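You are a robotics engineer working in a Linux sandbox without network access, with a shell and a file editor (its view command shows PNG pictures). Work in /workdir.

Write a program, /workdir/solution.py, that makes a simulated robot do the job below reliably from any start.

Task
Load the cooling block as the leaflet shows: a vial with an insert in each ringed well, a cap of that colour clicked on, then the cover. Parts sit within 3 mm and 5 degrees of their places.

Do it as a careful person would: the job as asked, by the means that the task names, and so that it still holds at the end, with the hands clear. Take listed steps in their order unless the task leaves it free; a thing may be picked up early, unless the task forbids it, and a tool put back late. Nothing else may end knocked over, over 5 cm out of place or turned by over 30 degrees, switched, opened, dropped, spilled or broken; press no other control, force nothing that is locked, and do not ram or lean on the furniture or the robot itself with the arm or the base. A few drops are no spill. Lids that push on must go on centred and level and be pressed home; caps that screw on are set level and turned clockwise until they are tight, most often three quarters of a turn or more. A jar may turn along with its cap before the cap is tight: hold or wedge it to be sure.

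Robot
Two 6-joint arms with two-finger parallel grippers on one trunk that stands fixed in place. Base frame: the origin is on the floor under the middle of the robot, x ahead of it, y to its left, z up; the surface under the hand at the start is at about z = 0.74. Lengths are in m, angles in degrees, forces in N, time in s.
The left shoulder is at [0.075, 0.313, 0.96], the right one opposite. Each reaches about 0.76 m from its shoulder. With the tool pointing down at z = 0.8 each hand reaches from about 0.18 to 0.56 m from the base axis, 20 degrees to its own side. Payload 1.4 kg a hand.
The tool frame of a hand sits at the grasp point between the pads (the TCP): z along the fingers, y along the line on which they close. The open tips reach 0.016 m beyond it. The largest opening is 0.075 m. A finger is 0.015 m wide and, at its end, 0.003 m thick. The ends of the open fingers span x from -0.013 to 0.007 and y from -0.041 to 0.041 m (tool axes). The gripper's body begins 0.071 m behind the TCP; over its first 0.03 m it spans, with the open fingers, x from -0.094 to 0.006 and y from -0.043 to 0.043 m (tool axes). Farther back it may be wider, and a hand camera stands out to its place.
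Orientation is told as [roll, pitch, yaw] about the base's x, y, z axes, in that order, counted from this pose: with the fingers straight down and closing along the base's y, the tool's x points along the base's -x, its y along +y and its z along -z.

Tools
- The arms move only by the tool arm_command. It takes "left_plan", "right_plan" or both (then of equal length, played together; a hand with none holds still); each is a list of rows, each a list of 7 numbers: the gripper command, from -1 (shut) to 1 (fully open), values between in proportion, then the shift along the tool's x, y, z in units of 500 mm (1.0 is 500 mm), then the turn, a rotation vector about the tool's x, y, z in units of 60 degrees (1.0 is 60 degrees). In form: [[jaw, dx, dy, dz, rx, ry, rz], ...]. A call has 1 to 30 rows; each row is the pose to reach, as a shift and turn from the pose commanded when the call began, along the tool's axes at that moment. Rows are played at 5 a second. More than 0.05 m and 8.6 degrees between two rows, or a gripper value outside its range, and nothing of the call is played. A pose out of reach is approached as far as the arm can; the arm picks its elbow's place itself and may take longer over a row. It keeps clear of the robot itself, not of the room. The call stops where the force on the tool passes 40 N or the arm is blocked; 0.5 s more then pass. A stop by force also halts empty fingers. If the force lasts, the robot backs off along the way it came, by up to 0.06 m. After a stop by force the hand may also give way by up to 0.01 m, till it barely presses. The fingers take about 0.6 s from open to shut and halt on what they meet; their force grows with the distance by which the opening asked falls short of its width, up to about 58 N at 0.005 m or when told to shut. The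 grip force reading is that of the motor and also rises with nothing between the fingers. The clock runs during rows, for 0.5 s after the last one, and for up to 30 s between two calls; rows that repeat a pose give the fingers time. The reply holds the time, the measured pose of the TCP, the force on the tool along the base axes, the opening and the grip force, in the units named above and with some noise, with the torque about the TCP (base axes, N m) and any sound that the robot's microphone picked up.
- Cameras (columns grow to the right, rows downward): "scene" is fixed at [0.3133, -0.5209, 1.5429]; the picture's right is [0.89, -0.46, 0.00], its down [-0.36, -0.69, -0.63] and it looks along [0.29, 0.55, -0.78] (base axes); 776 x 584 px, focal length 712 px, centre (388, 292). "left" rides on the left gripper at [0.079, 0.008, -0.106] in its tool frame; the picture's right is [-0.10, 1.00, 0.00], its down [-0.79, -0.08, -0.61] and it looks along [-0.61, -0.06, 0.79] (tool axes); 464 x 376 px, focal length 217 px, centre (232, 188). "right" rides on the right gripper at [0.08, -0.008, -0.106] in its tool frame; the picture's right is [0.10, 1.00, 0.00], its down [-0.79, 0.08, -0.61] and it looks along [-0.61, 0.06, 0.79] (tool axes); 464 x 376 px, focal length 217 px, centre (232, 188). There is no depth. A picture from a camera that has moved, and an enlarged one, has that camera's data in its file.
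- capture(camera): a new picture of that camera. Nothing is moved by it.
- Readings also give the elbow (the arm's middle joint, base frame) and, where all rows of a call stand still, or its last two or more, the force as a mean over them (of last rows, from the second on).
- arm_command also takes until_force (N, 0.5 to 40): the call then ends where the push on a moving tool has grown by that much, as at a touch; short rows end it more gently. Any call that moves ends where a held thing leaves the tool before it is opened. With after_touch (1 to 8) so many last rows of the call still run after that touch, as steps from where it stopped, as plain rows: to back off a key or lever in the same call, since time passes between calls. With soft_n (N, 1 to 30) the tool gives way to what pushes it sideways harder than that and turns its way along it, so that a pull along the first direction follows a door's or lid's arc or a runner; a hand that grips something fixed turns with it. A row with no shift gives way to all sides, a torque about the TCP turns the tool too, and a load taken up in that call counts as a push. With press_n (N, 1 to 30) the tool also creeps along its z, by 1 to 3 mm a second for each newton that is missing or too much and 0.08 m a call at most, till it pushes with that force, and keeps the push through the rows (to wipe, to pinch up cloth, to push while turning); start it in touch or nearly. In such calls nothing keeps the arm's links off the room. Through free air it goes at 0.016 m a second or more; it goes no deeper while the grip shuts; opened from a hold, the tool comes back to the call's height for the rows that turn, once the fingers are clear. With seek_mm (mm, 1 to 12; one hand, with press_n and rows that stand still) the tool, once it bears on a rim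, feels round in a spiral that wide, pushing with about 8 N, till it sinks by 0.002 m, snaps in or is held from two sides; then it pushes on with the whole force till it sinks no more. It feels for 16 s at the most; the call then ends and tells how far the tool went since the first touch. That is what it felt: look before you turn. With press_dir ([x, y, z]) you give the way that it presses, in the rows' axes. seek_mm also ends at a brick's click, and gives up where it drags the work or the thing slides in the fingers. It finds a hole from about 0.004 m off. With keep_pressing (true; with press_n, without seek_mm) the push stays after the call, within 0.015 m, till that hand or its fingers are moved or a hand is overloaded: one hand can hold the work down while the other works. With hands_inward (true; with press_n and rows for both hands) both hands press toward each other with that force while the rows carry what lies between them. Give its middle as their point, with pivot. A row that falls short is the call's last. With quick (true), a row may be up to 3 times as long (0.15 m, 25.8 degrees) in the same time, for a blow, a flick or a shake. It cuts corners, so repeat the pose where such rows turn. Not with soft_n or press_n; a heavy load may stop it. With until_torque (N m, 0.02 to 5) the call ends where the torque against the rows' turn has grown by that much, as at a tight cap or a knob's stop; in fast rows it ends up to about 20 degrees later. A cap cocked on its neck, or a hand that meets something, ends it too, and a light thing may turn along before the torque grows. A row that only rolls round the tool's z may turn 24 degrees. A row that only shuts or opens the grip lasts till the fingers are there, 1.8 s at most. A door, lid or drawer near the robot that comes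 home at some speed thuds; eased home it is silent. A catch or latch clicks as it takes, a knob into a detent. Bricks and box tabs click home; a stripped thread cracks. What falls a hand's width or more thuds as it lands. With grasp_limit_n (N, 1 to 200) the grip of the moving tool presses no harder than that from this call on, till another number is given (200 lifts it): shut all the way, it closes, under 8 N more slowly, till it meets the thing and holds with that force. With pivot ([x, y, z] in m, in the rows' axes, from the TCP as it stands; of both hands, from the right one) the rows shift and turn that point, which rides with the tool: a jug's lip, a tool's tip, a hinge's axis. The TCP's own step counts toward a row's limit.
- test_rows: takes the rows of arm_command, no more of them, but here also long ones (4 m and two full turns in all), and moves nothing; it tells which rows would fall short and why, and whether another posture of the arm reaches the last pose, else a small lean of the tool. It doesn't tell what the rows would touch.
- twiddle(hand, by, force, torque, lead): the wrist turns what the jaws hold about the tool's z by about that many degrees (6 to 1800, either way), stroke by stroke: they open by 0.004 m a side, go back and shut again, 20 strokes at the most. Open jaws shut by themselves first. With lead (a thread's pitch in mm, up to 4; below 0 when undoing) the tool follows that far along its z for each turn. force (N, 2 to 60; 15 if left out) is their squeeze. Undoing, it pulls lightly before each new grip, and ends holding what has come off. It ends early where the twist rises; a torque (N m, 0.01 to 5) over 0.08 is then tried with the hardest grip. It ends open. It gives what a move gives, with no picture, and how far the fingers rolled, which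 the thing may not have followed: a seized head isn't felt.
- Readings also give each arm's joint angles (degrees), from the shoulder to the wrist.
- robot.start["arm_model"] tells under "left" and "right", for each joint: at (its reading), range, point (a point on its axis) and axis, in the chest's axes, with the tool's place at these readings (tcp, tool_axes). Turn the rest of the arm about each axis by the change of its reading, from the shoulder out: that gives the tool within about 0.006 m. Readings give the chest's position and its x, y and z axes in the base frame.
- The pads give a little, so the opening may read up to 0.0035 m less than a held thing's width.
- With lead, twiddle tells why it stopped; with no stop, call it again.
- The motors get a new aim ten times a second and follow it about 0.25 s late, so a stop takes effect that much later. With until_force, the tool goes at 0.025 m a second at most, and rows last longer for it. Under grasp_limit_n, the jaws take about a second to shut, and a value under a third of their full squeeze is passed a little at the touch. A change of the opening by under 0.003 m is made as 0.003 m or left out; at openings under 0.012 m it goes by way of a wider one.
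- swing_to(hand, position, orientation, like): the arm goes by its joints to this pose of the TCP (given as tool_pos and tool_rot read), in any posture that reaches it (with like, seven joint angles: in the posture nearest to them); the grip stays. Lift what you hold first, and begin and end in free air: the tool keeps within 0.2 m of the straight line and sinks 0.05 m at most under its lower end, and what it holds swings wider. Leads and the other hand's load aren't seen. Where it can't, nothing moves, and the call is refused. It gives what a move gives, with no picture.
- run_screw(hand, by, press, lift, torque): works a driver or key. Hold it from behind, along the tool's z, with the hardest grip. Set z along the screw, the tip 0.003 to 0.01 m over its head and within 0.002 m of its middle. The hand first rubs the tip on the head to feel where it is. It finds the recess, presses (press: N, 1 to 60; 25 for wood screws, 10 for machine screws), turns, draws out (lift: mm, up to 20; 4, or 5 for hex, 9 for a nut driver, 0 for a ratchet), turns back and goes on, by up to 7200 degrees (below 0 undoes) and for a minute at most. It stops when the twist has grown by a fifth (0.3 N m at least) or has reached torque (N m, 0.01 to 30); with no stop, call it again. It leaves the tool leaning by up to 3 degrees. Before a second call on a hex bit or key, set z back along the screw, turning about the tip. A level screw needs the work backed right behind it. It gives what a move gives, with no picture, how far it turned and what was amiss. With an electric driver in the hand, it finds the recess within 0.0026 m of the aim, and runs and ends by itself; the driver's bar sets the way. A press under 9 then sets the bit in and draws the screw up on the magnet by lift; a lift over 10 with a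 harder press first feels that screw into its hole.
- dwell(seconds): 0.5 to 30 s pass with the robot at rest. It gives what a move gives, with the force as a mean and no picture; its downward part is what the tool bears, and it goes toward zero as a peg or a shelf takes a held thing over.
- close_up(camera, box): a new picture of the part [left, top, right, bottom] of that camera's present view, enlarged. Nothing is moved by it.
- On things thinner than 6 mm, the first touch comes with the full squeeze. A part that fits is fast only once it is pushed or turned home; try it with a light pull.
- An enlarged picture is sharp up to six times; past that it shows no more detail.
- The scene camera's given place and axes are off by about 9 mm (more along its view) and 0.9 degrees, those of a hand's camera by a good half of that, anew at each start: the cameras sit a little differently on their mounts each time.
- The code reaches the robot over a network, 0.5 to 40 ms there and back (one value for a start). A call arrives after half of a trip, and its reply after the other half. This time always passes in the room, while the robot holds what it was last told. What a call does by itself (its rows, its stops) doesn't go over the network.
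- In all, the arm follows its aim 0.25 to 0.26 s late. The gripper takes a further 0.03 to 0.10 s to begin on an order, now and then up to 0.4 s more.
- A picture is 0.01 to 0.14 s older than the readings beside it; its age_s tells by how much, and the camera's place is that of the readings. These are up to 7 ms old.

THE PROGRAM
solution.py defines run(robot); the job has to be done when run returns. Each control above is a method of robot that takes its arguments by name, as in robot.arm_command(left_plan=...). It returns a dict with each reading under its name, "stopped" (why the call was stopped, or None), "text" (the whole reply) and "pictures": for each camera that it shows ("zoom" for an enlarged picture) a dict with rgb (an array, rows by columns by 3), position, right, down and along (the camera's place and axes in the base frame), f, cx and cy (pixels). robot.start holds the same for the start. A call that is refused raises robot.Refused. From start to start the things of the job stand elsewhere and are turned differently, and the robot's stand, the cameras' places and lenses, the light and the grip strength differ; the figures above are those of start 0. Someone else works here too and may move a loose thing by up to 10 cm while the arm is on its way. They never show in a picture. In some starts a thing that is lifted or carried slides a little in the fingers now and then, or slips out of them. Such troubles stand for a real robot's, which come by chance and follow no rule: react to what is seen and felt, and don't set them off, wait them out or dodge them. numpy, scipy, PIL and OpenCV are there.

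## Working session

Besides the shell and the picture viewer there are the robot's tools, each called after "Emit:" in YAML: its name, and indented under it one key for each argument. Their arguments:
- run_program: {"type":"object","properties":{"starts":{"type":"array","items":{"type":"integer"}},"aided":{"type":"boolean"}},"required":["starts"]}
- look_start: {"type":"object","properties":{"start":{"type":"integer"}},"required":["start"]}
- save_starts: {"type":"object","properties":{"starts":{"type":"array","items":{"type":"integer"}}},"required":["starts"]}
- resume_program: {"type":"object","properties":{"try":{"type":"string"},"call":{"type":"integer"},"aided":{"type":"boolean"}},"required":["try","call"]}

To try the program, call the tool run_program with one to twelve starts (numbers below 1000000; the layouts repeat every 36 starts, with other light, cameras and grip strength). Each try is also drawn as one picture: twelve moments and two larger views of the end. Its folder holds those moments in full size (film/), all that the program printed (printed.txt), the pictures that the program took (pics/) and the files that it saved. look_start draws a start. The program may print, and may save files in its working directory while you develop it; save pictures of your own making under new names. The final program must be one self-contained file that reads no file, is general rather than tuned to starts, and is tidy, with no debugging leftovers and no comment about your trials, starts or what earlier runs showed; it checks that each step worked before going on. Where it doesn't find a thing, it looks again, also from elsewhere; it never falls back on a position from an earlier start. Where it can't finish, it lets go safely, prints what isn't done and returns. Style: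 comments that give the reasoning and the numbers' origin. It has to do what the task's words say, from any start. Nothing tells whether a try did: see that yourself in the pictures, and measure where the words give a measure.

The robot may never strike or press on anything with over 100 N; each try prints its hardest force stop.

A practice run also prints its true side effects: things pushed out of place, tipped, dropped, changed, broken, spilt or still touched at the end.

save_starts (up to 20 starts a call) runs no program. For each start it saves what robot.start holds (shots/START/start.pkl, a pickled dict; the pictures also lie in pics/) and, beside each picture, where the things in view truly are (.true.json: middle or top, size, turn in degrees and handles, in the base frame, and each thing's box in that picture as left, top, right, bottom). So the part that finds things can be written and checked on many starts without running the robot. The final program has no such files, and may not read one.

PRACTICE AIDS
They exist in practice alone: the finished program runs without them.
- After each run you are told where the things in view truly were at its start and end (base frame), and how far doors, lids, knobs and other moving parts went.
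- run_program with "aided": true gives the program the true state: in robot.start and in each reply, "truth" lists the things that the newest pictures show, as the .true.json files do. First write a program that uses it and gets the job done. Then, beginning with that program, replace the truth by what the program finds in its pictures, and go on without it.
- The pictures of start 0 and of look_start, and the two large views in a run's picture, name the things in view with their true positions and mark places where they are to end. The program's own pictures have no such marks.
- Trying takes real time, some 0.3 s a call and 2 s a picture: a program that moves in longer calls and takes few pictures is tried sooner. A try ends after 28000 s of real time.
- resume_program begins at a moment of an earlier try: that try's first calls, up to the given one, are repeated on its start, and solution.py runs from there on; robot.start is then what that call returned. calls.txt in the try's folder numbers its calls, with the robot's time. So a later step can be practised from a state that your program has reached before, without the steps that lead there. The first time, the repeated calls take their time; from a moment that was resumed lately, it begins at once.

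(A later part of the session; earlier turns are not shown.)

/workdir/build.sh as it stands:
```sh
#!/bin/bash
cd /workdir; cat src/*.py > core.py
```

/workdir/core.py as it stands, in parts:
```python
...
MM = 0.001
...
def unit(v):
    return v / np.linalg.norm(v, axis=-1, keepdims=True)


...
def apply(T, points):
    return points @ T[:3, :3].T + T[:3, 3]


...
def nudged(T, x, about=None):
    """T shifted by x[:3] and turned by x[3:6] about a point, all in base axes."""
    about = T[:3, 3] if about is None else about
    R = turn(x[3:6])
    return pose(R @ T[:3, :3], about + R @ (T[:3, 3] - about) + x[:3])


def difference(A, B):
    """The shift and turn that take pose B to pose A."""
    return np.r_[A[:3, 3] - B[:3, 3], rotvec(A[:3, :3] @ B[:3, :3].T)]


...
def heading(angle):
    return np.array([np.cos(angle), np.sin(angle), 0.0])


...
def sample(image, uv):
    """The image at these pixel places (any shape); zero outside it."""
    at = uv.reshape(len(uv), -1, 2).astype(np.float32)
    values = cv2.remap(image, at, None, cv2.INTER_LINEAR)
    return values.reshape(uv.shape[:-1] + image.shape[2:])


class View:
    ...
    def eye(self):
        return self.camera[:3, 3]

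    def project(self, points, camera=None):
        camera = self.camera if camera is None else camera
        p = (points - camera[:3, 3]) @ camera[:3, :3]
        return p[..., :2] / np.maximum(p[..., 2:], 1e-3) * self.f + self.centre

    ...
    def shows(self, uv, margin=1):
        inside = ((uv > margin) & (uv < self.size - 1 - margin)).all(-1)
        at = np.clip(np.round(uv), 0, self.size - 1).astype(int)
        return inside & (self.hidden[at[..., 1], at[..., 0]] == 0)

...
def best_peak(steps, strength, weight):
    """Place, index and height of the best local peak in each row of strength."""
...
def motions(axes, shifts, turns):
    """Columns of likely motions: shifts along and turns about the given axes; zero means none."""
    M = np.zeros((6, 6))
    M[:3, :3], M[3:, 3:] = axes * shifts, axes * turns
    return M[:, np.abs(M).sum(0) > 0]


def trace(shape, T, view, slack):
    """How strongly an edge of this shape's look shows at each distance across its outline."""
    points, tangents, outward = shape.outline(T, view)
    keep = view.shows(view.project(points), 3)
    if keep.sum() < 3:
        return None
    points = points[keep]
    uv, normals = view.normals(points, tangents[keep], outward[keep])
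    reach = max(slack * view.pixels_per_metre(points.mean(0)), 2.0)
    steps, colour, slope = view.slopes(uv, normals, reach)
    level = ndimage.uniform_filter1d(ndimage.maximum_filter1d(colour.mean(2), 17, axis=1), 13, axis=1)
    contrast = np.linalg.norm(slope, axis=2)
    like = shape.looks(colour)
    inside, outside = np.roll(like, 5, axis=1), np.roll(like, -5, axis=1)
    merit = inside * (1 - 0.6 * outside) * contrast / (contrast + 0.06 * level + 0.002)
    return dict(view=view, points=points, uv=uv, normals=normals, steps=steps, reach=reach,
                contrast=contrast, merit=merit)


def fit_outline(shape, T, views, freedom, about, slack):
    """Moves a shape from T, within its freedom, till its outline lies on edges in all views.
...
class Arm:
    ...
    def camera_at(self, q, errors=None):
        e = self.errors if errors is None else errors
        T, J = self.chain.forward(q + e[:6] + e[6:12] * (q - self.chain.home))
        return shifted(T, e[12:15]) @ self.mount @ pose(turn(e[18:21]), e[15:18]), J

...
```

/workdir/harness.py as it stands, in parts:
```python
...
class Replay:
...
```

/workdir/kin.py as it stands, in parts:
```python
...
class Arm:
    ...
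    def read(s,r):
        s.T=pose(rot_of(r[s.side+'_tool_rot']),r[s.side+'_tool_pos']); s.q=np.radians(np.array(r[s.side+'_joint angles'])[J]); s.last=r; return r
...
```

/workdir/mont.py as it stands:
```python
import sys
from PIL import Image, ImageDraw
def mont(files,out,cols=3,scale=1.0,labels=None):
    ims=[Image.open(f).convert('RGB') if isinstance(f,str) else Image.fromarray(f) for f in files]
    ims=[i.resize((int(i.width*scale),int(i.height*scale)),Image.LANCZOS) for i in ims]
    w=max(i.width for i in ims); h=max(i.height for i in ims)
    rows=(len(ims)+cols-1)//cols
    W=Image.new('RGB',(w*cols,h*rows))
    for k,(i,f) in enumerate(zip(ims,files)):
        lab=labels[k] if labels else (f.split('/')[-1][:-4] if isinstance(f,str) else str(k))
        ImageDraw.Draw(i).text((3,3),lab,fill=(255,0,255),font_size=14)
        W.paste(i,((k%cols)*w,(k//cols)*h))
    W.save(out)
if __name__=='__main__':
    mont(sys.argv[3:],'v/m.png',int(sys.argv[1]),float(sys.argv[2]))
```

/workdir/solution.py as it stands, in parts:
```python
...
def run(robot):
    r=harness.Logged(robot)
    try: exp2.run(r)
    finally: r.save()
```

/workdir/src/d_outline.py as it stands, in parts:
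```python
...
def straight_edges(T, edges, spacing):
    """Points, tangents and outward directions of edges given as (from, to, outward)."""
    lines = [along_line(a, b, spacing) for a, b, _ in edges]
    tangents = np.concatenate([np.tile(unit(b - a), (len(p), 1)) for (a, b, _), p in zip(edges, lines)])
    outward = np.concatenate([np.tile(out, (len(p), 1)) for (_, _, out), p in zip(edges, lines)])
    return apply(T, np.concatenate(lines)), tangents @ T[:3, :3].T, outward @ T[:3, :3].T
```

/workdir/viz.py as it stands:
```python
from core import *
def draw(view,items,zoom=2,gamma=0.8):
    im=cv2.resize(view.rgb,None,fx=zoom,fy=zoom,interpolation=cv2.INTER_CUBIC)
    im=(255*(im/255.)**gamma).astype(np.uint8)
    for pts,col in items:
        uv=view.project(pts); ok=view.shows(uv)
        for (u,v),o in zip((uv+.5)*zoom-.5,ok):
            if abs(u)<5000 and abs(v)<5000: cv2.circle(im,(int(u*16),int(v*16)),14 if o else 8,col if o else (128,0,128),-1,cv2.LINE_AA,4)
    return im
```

```bash
cd /workdir; cat > load2.py <<'E'
import harness,exp2,io,contextlib,pickle
from core import *
def load(s):
    rp=harness.Replay(f'runs/011_start{s}')
    with contextlib.redirect_stdout(io.StringIO()):
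        out=exp2.run(rp)
    return (*out,rp.start['truth'])
E
cat > t4.py <<'E'
from load2 import *
import core
from viz import draw
from mont import mont
from scipy.optimize import least_squares
sets=[]
for s in (37,49,71,47):
    views,B,L,R,truth=load(s)
    for a in (L,R):
        vs=[(v,w) for n,sd,v,w in views if n=='fingers' and sd==a.side][:3]
        for v,w in vs: v.camera=a.mount; v.hidden[:]=0
        sets.append([vs,np.eye(4)]); print(s,a.side,[w for v,w in vs])
def edges(p,w):
    xb,pad,t0,t1,xs,tipin,bx=p*MM
    E=[]
    for side in(-1,1):
        y=lambda d:side*(w/2+d); out=np.array([0.,side,0])
        A=lambda *a:np.array(a)
        E+=[(A(.0055,y(pad),.016),A(.0055,y(t0),.016),A(1.,0,1)),(A(.0055,y(pad),.016),A(xb,y(pad),.016),-out),(A(xb-.002,y(pad),.014),A(xs,y(pad),-.014),-out),(A(.0058,y(t0),.015),A(.007,y(t1),-.004),out)]
    return E
class F(Fingers):
    def __init__(s,p,w): s.edges=edges(p,w)
def pts(p,w,n=(4,16,40,30)*2):
    return np.concatenate([a+(np.arange(k)[:,None]+.5)/k*(b-a) for (a,b,_),k in zip(edges(p,w),n)])
p=np.array([-7,0,2.6,5,-35,0,0.])
for it in range(4):
    obs=[]
    for S in sets:
        vs,T=S
        if it==0: S[1]=T=fit_outline(F(p,vs[0][1]),np.eye(4),[vs[0][0]],motions(np.eye(3),[5*MM]*3,[0,0,.006]),np.zeros(3),11*MM)[0]
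        for v,w in vs:
            class G(Fingers):
                def __init__(s): pass
                def outline(s,T,view):
                    E=edges(p,w); n=(4,16,40,30)*2
                    return apply(T,pts(p,w)),np.concatenate([np.tile(unit(b-a),(k,1)) for (a,b,_),k in zip(E,n)]),np.concatenate([np.tile(o,(k,1)) for (a,b,o),k in zip(E,n)])
            t=trace(G(),T,v,(1.2 if it==0 else .6)*MM); keep=v.shows(v.project(G().outline(T,v)[0]),3)
            off,k,_=best_peak(t['steps'],t['contrast'],np.exp(-.5*(t['steps']/t['reach'])**2)*t['merit']/(t['contrast']+1e-9)); good=t['merit'][np.arange(len(k)),k]>.3
            obs.append((sets.index(S) if 0 else [id(x) for x in sets].index(id(S)),v,w,np.flatnonzero(keep)[good],(t['uv']+off[:,None]*t['normals'])[good],t['normals'][good]))
    def res(x):
        return np.concatenate([((v.project(apply(nudged(sets[i][1],x[7+6*i:13+6*i]*MM),pts(x[:7],w)[idx]))-e)*n).sum(1) for i,v,w,idx,e,n in obs]+[x[5:7]]+[(difference(nudged(sets[i][1],x[7+6*i:13+6*i]*MM),np.eye(4))[3:]/.006) for i in range(len(sets))])
    r=least_squares(res,np.r_[p,np.zeros(6*len(sets))],loss='cauchy',f_scale=.7)
    p=r.x[:7]
    for i,S in enumerate(sets): S[1]=nudged(S[1],r.x[7+6*i:13+6*i]*MM)
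    print(p.round(2),np.median(np.abs(r.fun)))
for S in sets: print((difference(S[1],np.eye(4))*1000).round(1))
ims=[]
for vs,T in sets[:4]:
  for v,w in (vs[0],vs[2]):
    im=draw(v,[(apply(T,pts(p,w)),(255,0,0))],3); cs=[]
    for side in (-1,1):
        u,vv=(v.project(apply(T,np.array([0,side*w/2,.010])))*3).astype(int)
        cs.append(np.pad(im,((300,300),(300,300),(0,0)))[vv+300-130:vv+300+270,u+300-100:u+300+100])
    ims.append(np.hstack(cs))
mont(ims,'v/m.png',4,1)
E
python t4.py
```

```text
37 left [0.075, 0.0399, 0.016]
37 right [0.075, 0.0399, 0.016]
49 left [0.075, 0.04, 0.016]
49 right [0.075, 0.04, 0.016]
71 left [0.0749, 0.0401, 0.0161]
71 right [0.0749, 0.0401, 0.0161]
47 left [0.075, 0.04, 0.0161]
47 right [0.075, 0.04, 0.0161]
[ -6.42   0.11   2.93   6.13 -24.65   0.     0.  ] 0.2914299509211462
[ -5.96   0.07   2.96   6.28 -26.03   0.     0.  ] 0.24602117515417127
[ -5.91   0.07   2.96   6.28 -26.05  -0.     0.  ] 0.24691150235853948
[ -5.91   0.07   2.96   6.28 -26.05  -0.    -0.  ] 0.2456691718433052
[-5.9 -4.5 -5.   6.5 53.1  8.3]
[ 4.5  1.1  8.1 -2.1 60.4 -1.2]
[ 3.7 -2.8 -1.4 -2.5 63.5 10.6]
[-4.8  0.3 -3.2 -3.  57.9  5. ]
[-3.   2.7  0.   0.1 58.  -2.5]
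[ 0.6 -2.7  3.4  0.7 62.2  3. ]
[-1.2  1.7  6.2  6.9 63.9  0.9]
[  2.8   1.7   1.4 -11.6  52.3  -3.4]
```

```bash
cd /workdir; python - <<'E'
s=open('t4.py').read()
s=s.replace("A(xb,y(pad),.016),-out),(A(xb-.002,y(pad),.014)","A(xb,y(pad),.016+tipin),-out),(A(xb-.002,y(pad),.014+tipin)")
s=s.replace("[x[5:7]]+","[x[5:7]*.05]+[x[10+6*i:12+6*i]/.3 for i in range(len(sets))]*30+")
open('t4.py','w').write(s)
E
python t4.py | tail -12
```

```text
[ -6.87   0.1    3.1    5.74 -26.17  -1.22   0.  ] 0.3098042145064907
[ -6.49   0.07   3.13   5.76 -27.68  -1.23   0.  ] 0.2810525251630367
[ -6.49   0.08   3.14   5.77 -27.69  -1.15   0.  ] 0.2878778636429119
[ -6.48   0.08   3.14   5.77 -27.69  -1.15   0.  ] 0.28814821666880563
[-5.6 -4.6 -4.6  0.   0.   4.3]
[ 4.8  1.2  8.6 -0.   0.   0.2]
[ 4.  -2.8 -0.8 -0.   0.  11.5]
[-4.5  0.3 -2.8 -0.   0.   7. ]
[-2.7  2.7  0.5  0.   0.  -3.3]
[ 0.9 -2.7  3.9 -0.   0.   3. ]
[-0.9  1.6  6.7  0.   0.  -3.3]
[ 3.2  1.9  1.8 -0.   0.   2.9]
```

View /workdir/v/m.png

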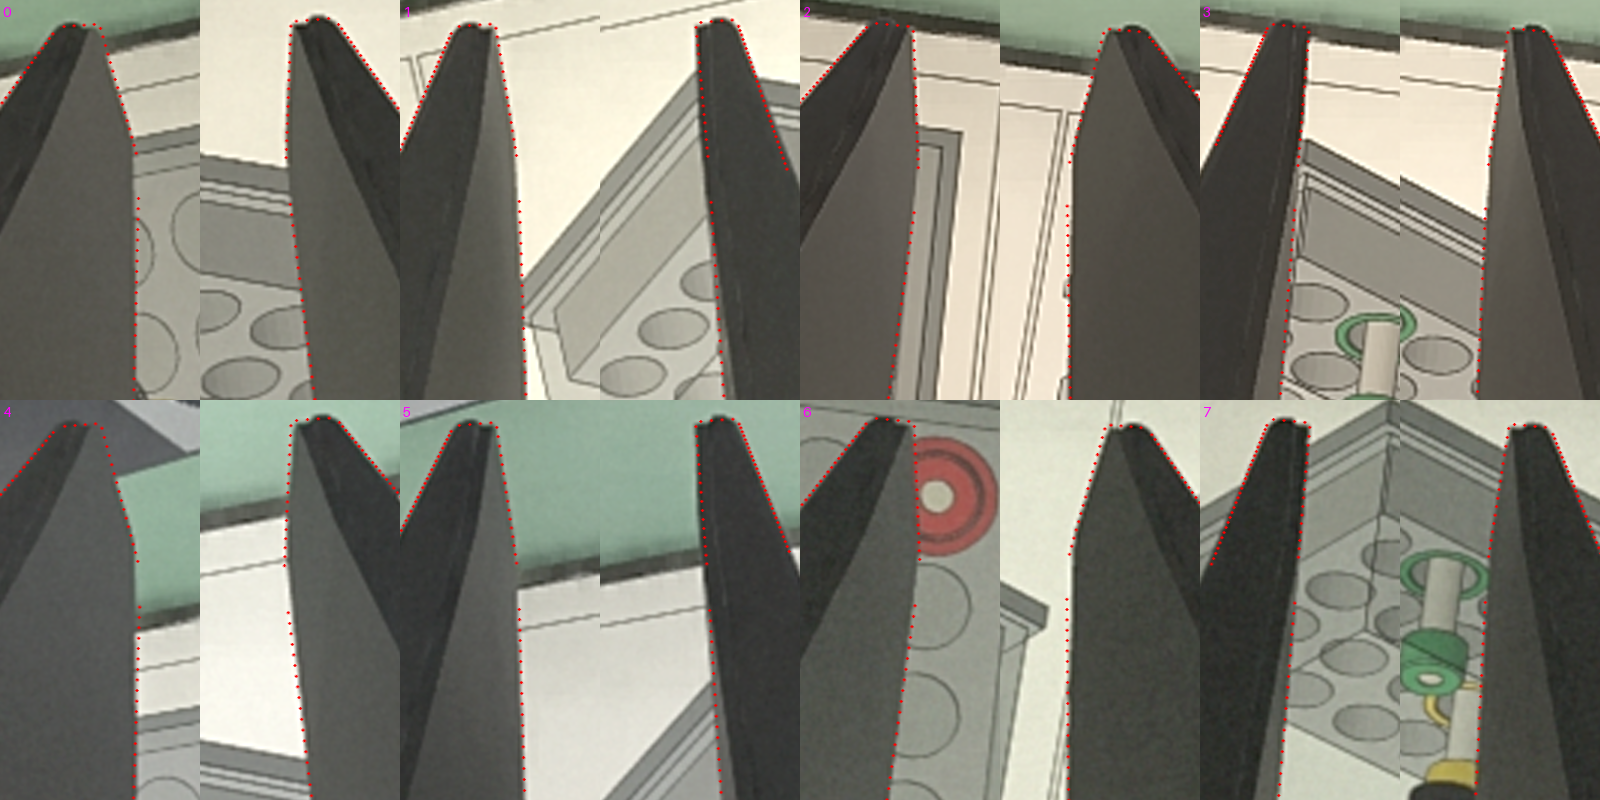

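```bash
cd /workdir; cat > src/e_hand.py <<'E'

# ---------------------------------------------------------------- the hand's shape

# A finger in the tool's axes, measured from the side, in mm: at each z its front and back
# edge, and its thickness at the front and at the back.
FINGER = np.array([[16, 5.5, -6.5, 3.1, 3.1], [14.5, 5.8, -8.5, 3.2, 3.2], [-14, 7.5, -35, 7, 5],
                   [-30, 8.5, -50, 13, 8], [-71, 10, -94, 38, 30]]) * MM


def finger_section(row, width, side):
    z, front, back, thick_front, thick_back = row
    y = width / 2
    return np.array([[front, y, z], [back, y, z], [back, y + thick_back, z], [front, y + thick_front, z]]) * [1, side, 1]


def box_corners(low, high):
    return np.array([[x, y, z] for x in (low[0], high[0]) for y in (low[1], high[1]) for z in (low[2], high[2])])


def hand_bodies(width):
    """Convex pieces that make up the hand at this opening."""
    pieces = [np.r_[finger_section(a, width, side), finger_section(b, width, side)]
              for side in (-1, 1) for a, b in zip(FINGER, FINGER[1:])]
    return pieces + [box_corners([-0.094, -0.055, -0.101], [0.01, 0.055, -0.069])]


class Fingers:
    """The outline of the fingers' ends, as their own camera sees it."""

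    # From and to (mm; y counts from the pad's face) and the outward side: the tip, the pad's
    # end, the pad's back edge, and the outer front edge.
    EDGES = np.array([[[5.5, 0.1, 16], [5.5, 3.1, 16], [1, 0, 1]], [[5.5, 0.1, 16], [-6.5, 0.1, 14.9], [0, -1, 0]],
                      [[-8.5, 0.1, 12.9], [-27.7, 0.1, -14], [0, -1, 0]], [[5.8, 3.1, 15], [7, 5.8, -4], [0, 1, 0]]]) * MM

    def __init__(self, width):
        gap = np.array([[0, width / 2, 0], [0, width / 2, 0], [0, 0, 0]])
        self.edges = [(edge + gap) * [1, side, 1] for side in (-1, 1) for edge in self.EDGES]

    def outline(self, T, view):
        return straight_edges(T, self.edges, 0.6 * MM)

    @staticmethod
    def looks(colour):
        return np.clip((0.2 - colour.max(-1)) / 0.08, 0, 1)
E
sed -i 's/outward = np.concatenate(\[np.tile(out, (len(p), 1))/outward = np.concatenate([np.tile(unit(out), (len(p), 1))/' src/d_outline.py; ./build.sh
cat > t5.py <<'E'
from load2 import *
from mont import mont
ims=[];lab=[]
for s in (37,49,71,47):
    views,B,L,R,truth=load(s)
    for n,sd,v,w in views:
        if n=='survey': ims.append(v.rgb); lab.append(f'{s} {n}')
    ims.append([v for n,sd,v,w in views if n=='part'][0].rgb); lab.append('part')
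mont(ims,'v/m.png',4,.9,lab)
E
python t5.py
```

```text
(no output)
```

View /workdir/v/m.png

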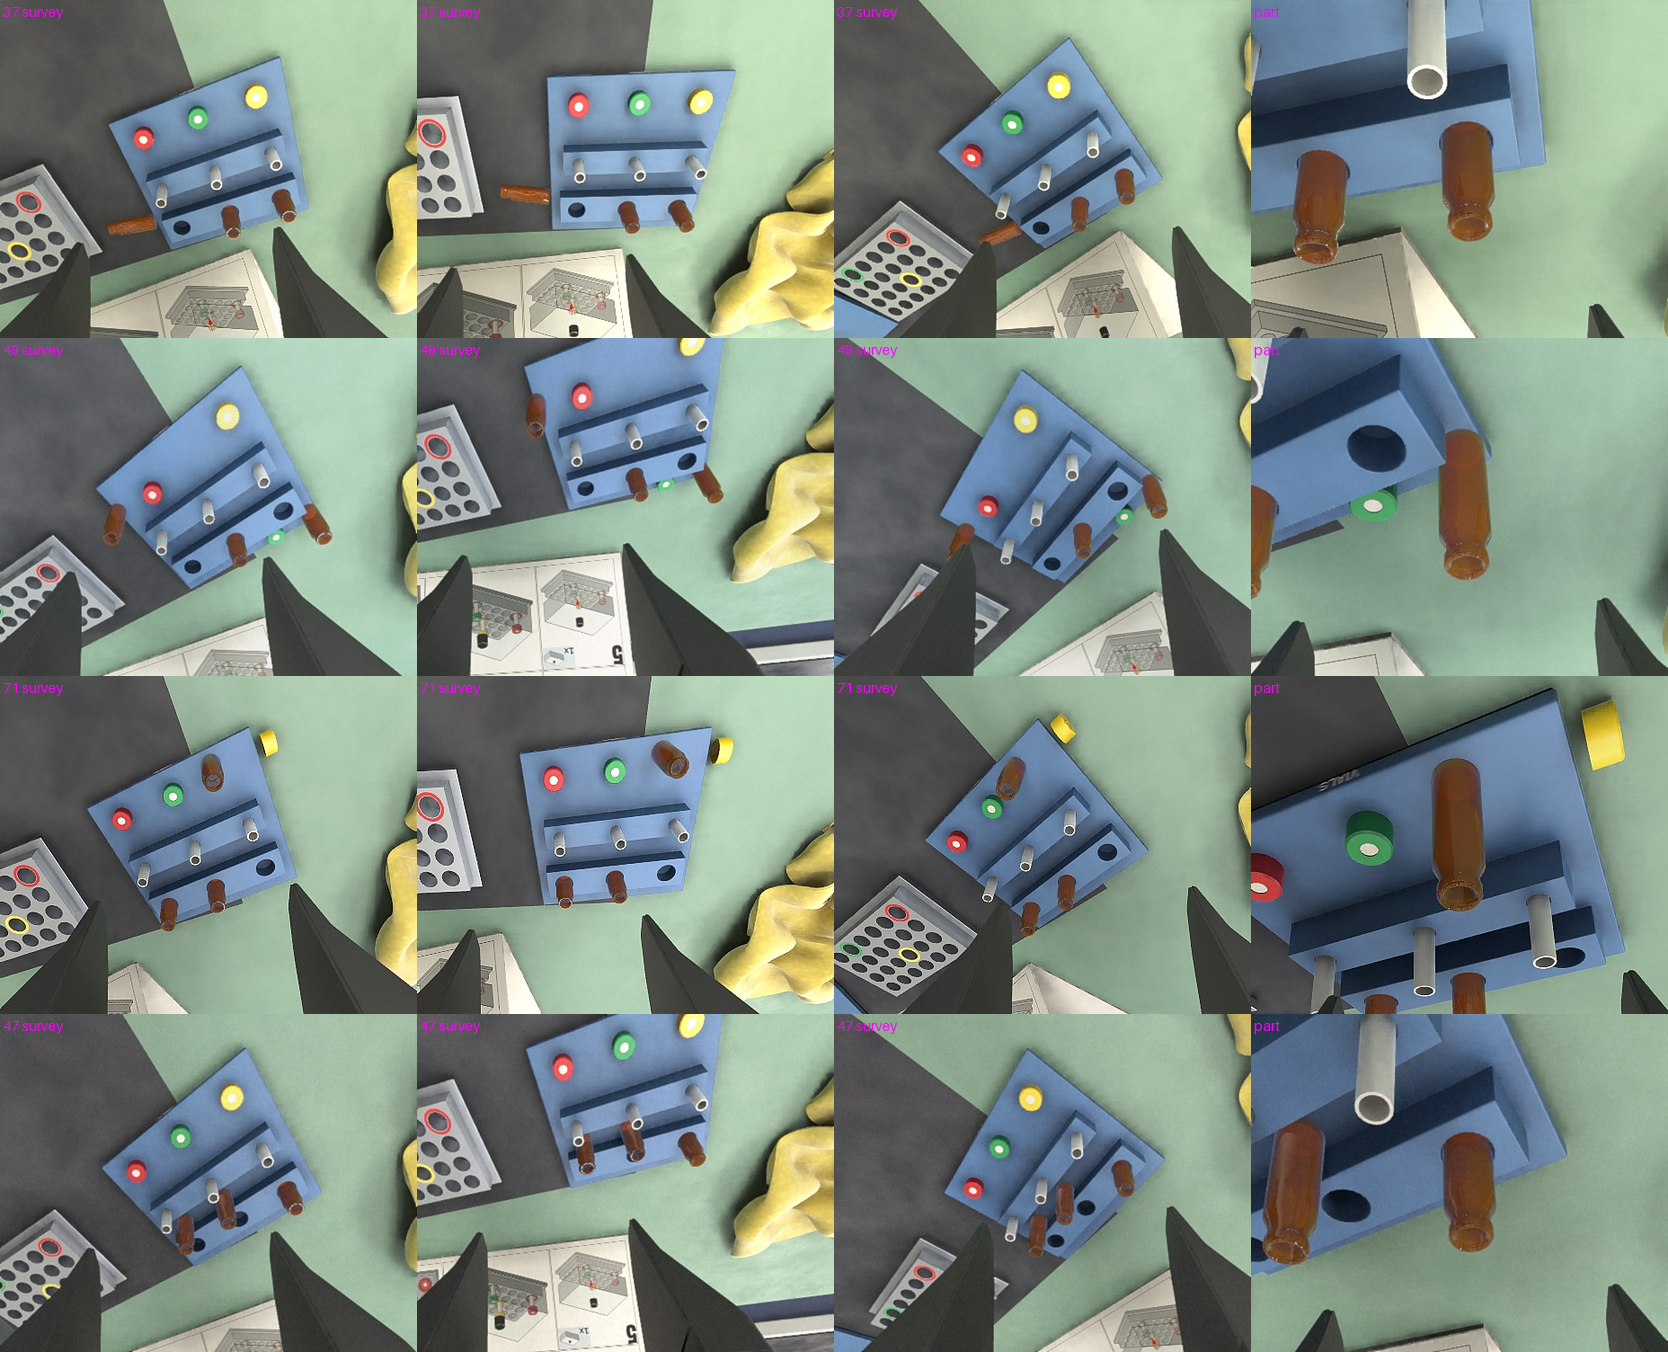

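```bash
cd /workdir; cat > t6.py <<'E'
from load2 import *
from mont import mont
def gridv(v,O,ex,ey,hx,hy,res,step):
    xs=np.arange(-hx,hx,res); ys=np.arange(hy,-hy,-res)
    P=O+xs[None,:,None]*ex+ys[:,None,None]*ey
    im=sample(v.rgb,v.project(P)); im=(255*(im/255.)**.7).astype(np.uint8).copy()
    for k in range(-20,21):
        if abs(k*step)<hx:
            u=int(round((k*step+hx)/res)); im[:,u]=im[:,u]*.6+np.array([100,0,0]); cv2.putText(im,str(round(k*step*1000)),(u-8,12),0,.35,(255,255,0))
        if abs(k*step)<hy:
            u=int(round((hy-k*step)/res)); im[u]=im[u]*.6+np.array([100,0,0]); cv2.putText(im,str(round(k*step*1000)),(0,u+4),0,.35,(255,255,0))
    return im
if __name__=='__main__':
  ims=[]
  for s in (37,71):
    views,B,L,R,truth=load(s)
    t=[t for t in truth if t['name']=='vial board'][0]
    ex=heading(t['yaw']*DEG); ey=np.cross(UP,ex)
    v=[v for n,sd,v,w in views if n=='survey'][1]; v.camera=L.camera_at(v.q)[0]
    for z in (.748,.764): ims.append(gridv(v,np.r_[t['centre'][:2],z],ex,ey,.08,.078,.0002,.01))
  mont(ims,'v/m.png',2,1)
E
python t6.py
```

```text
(no output)
```

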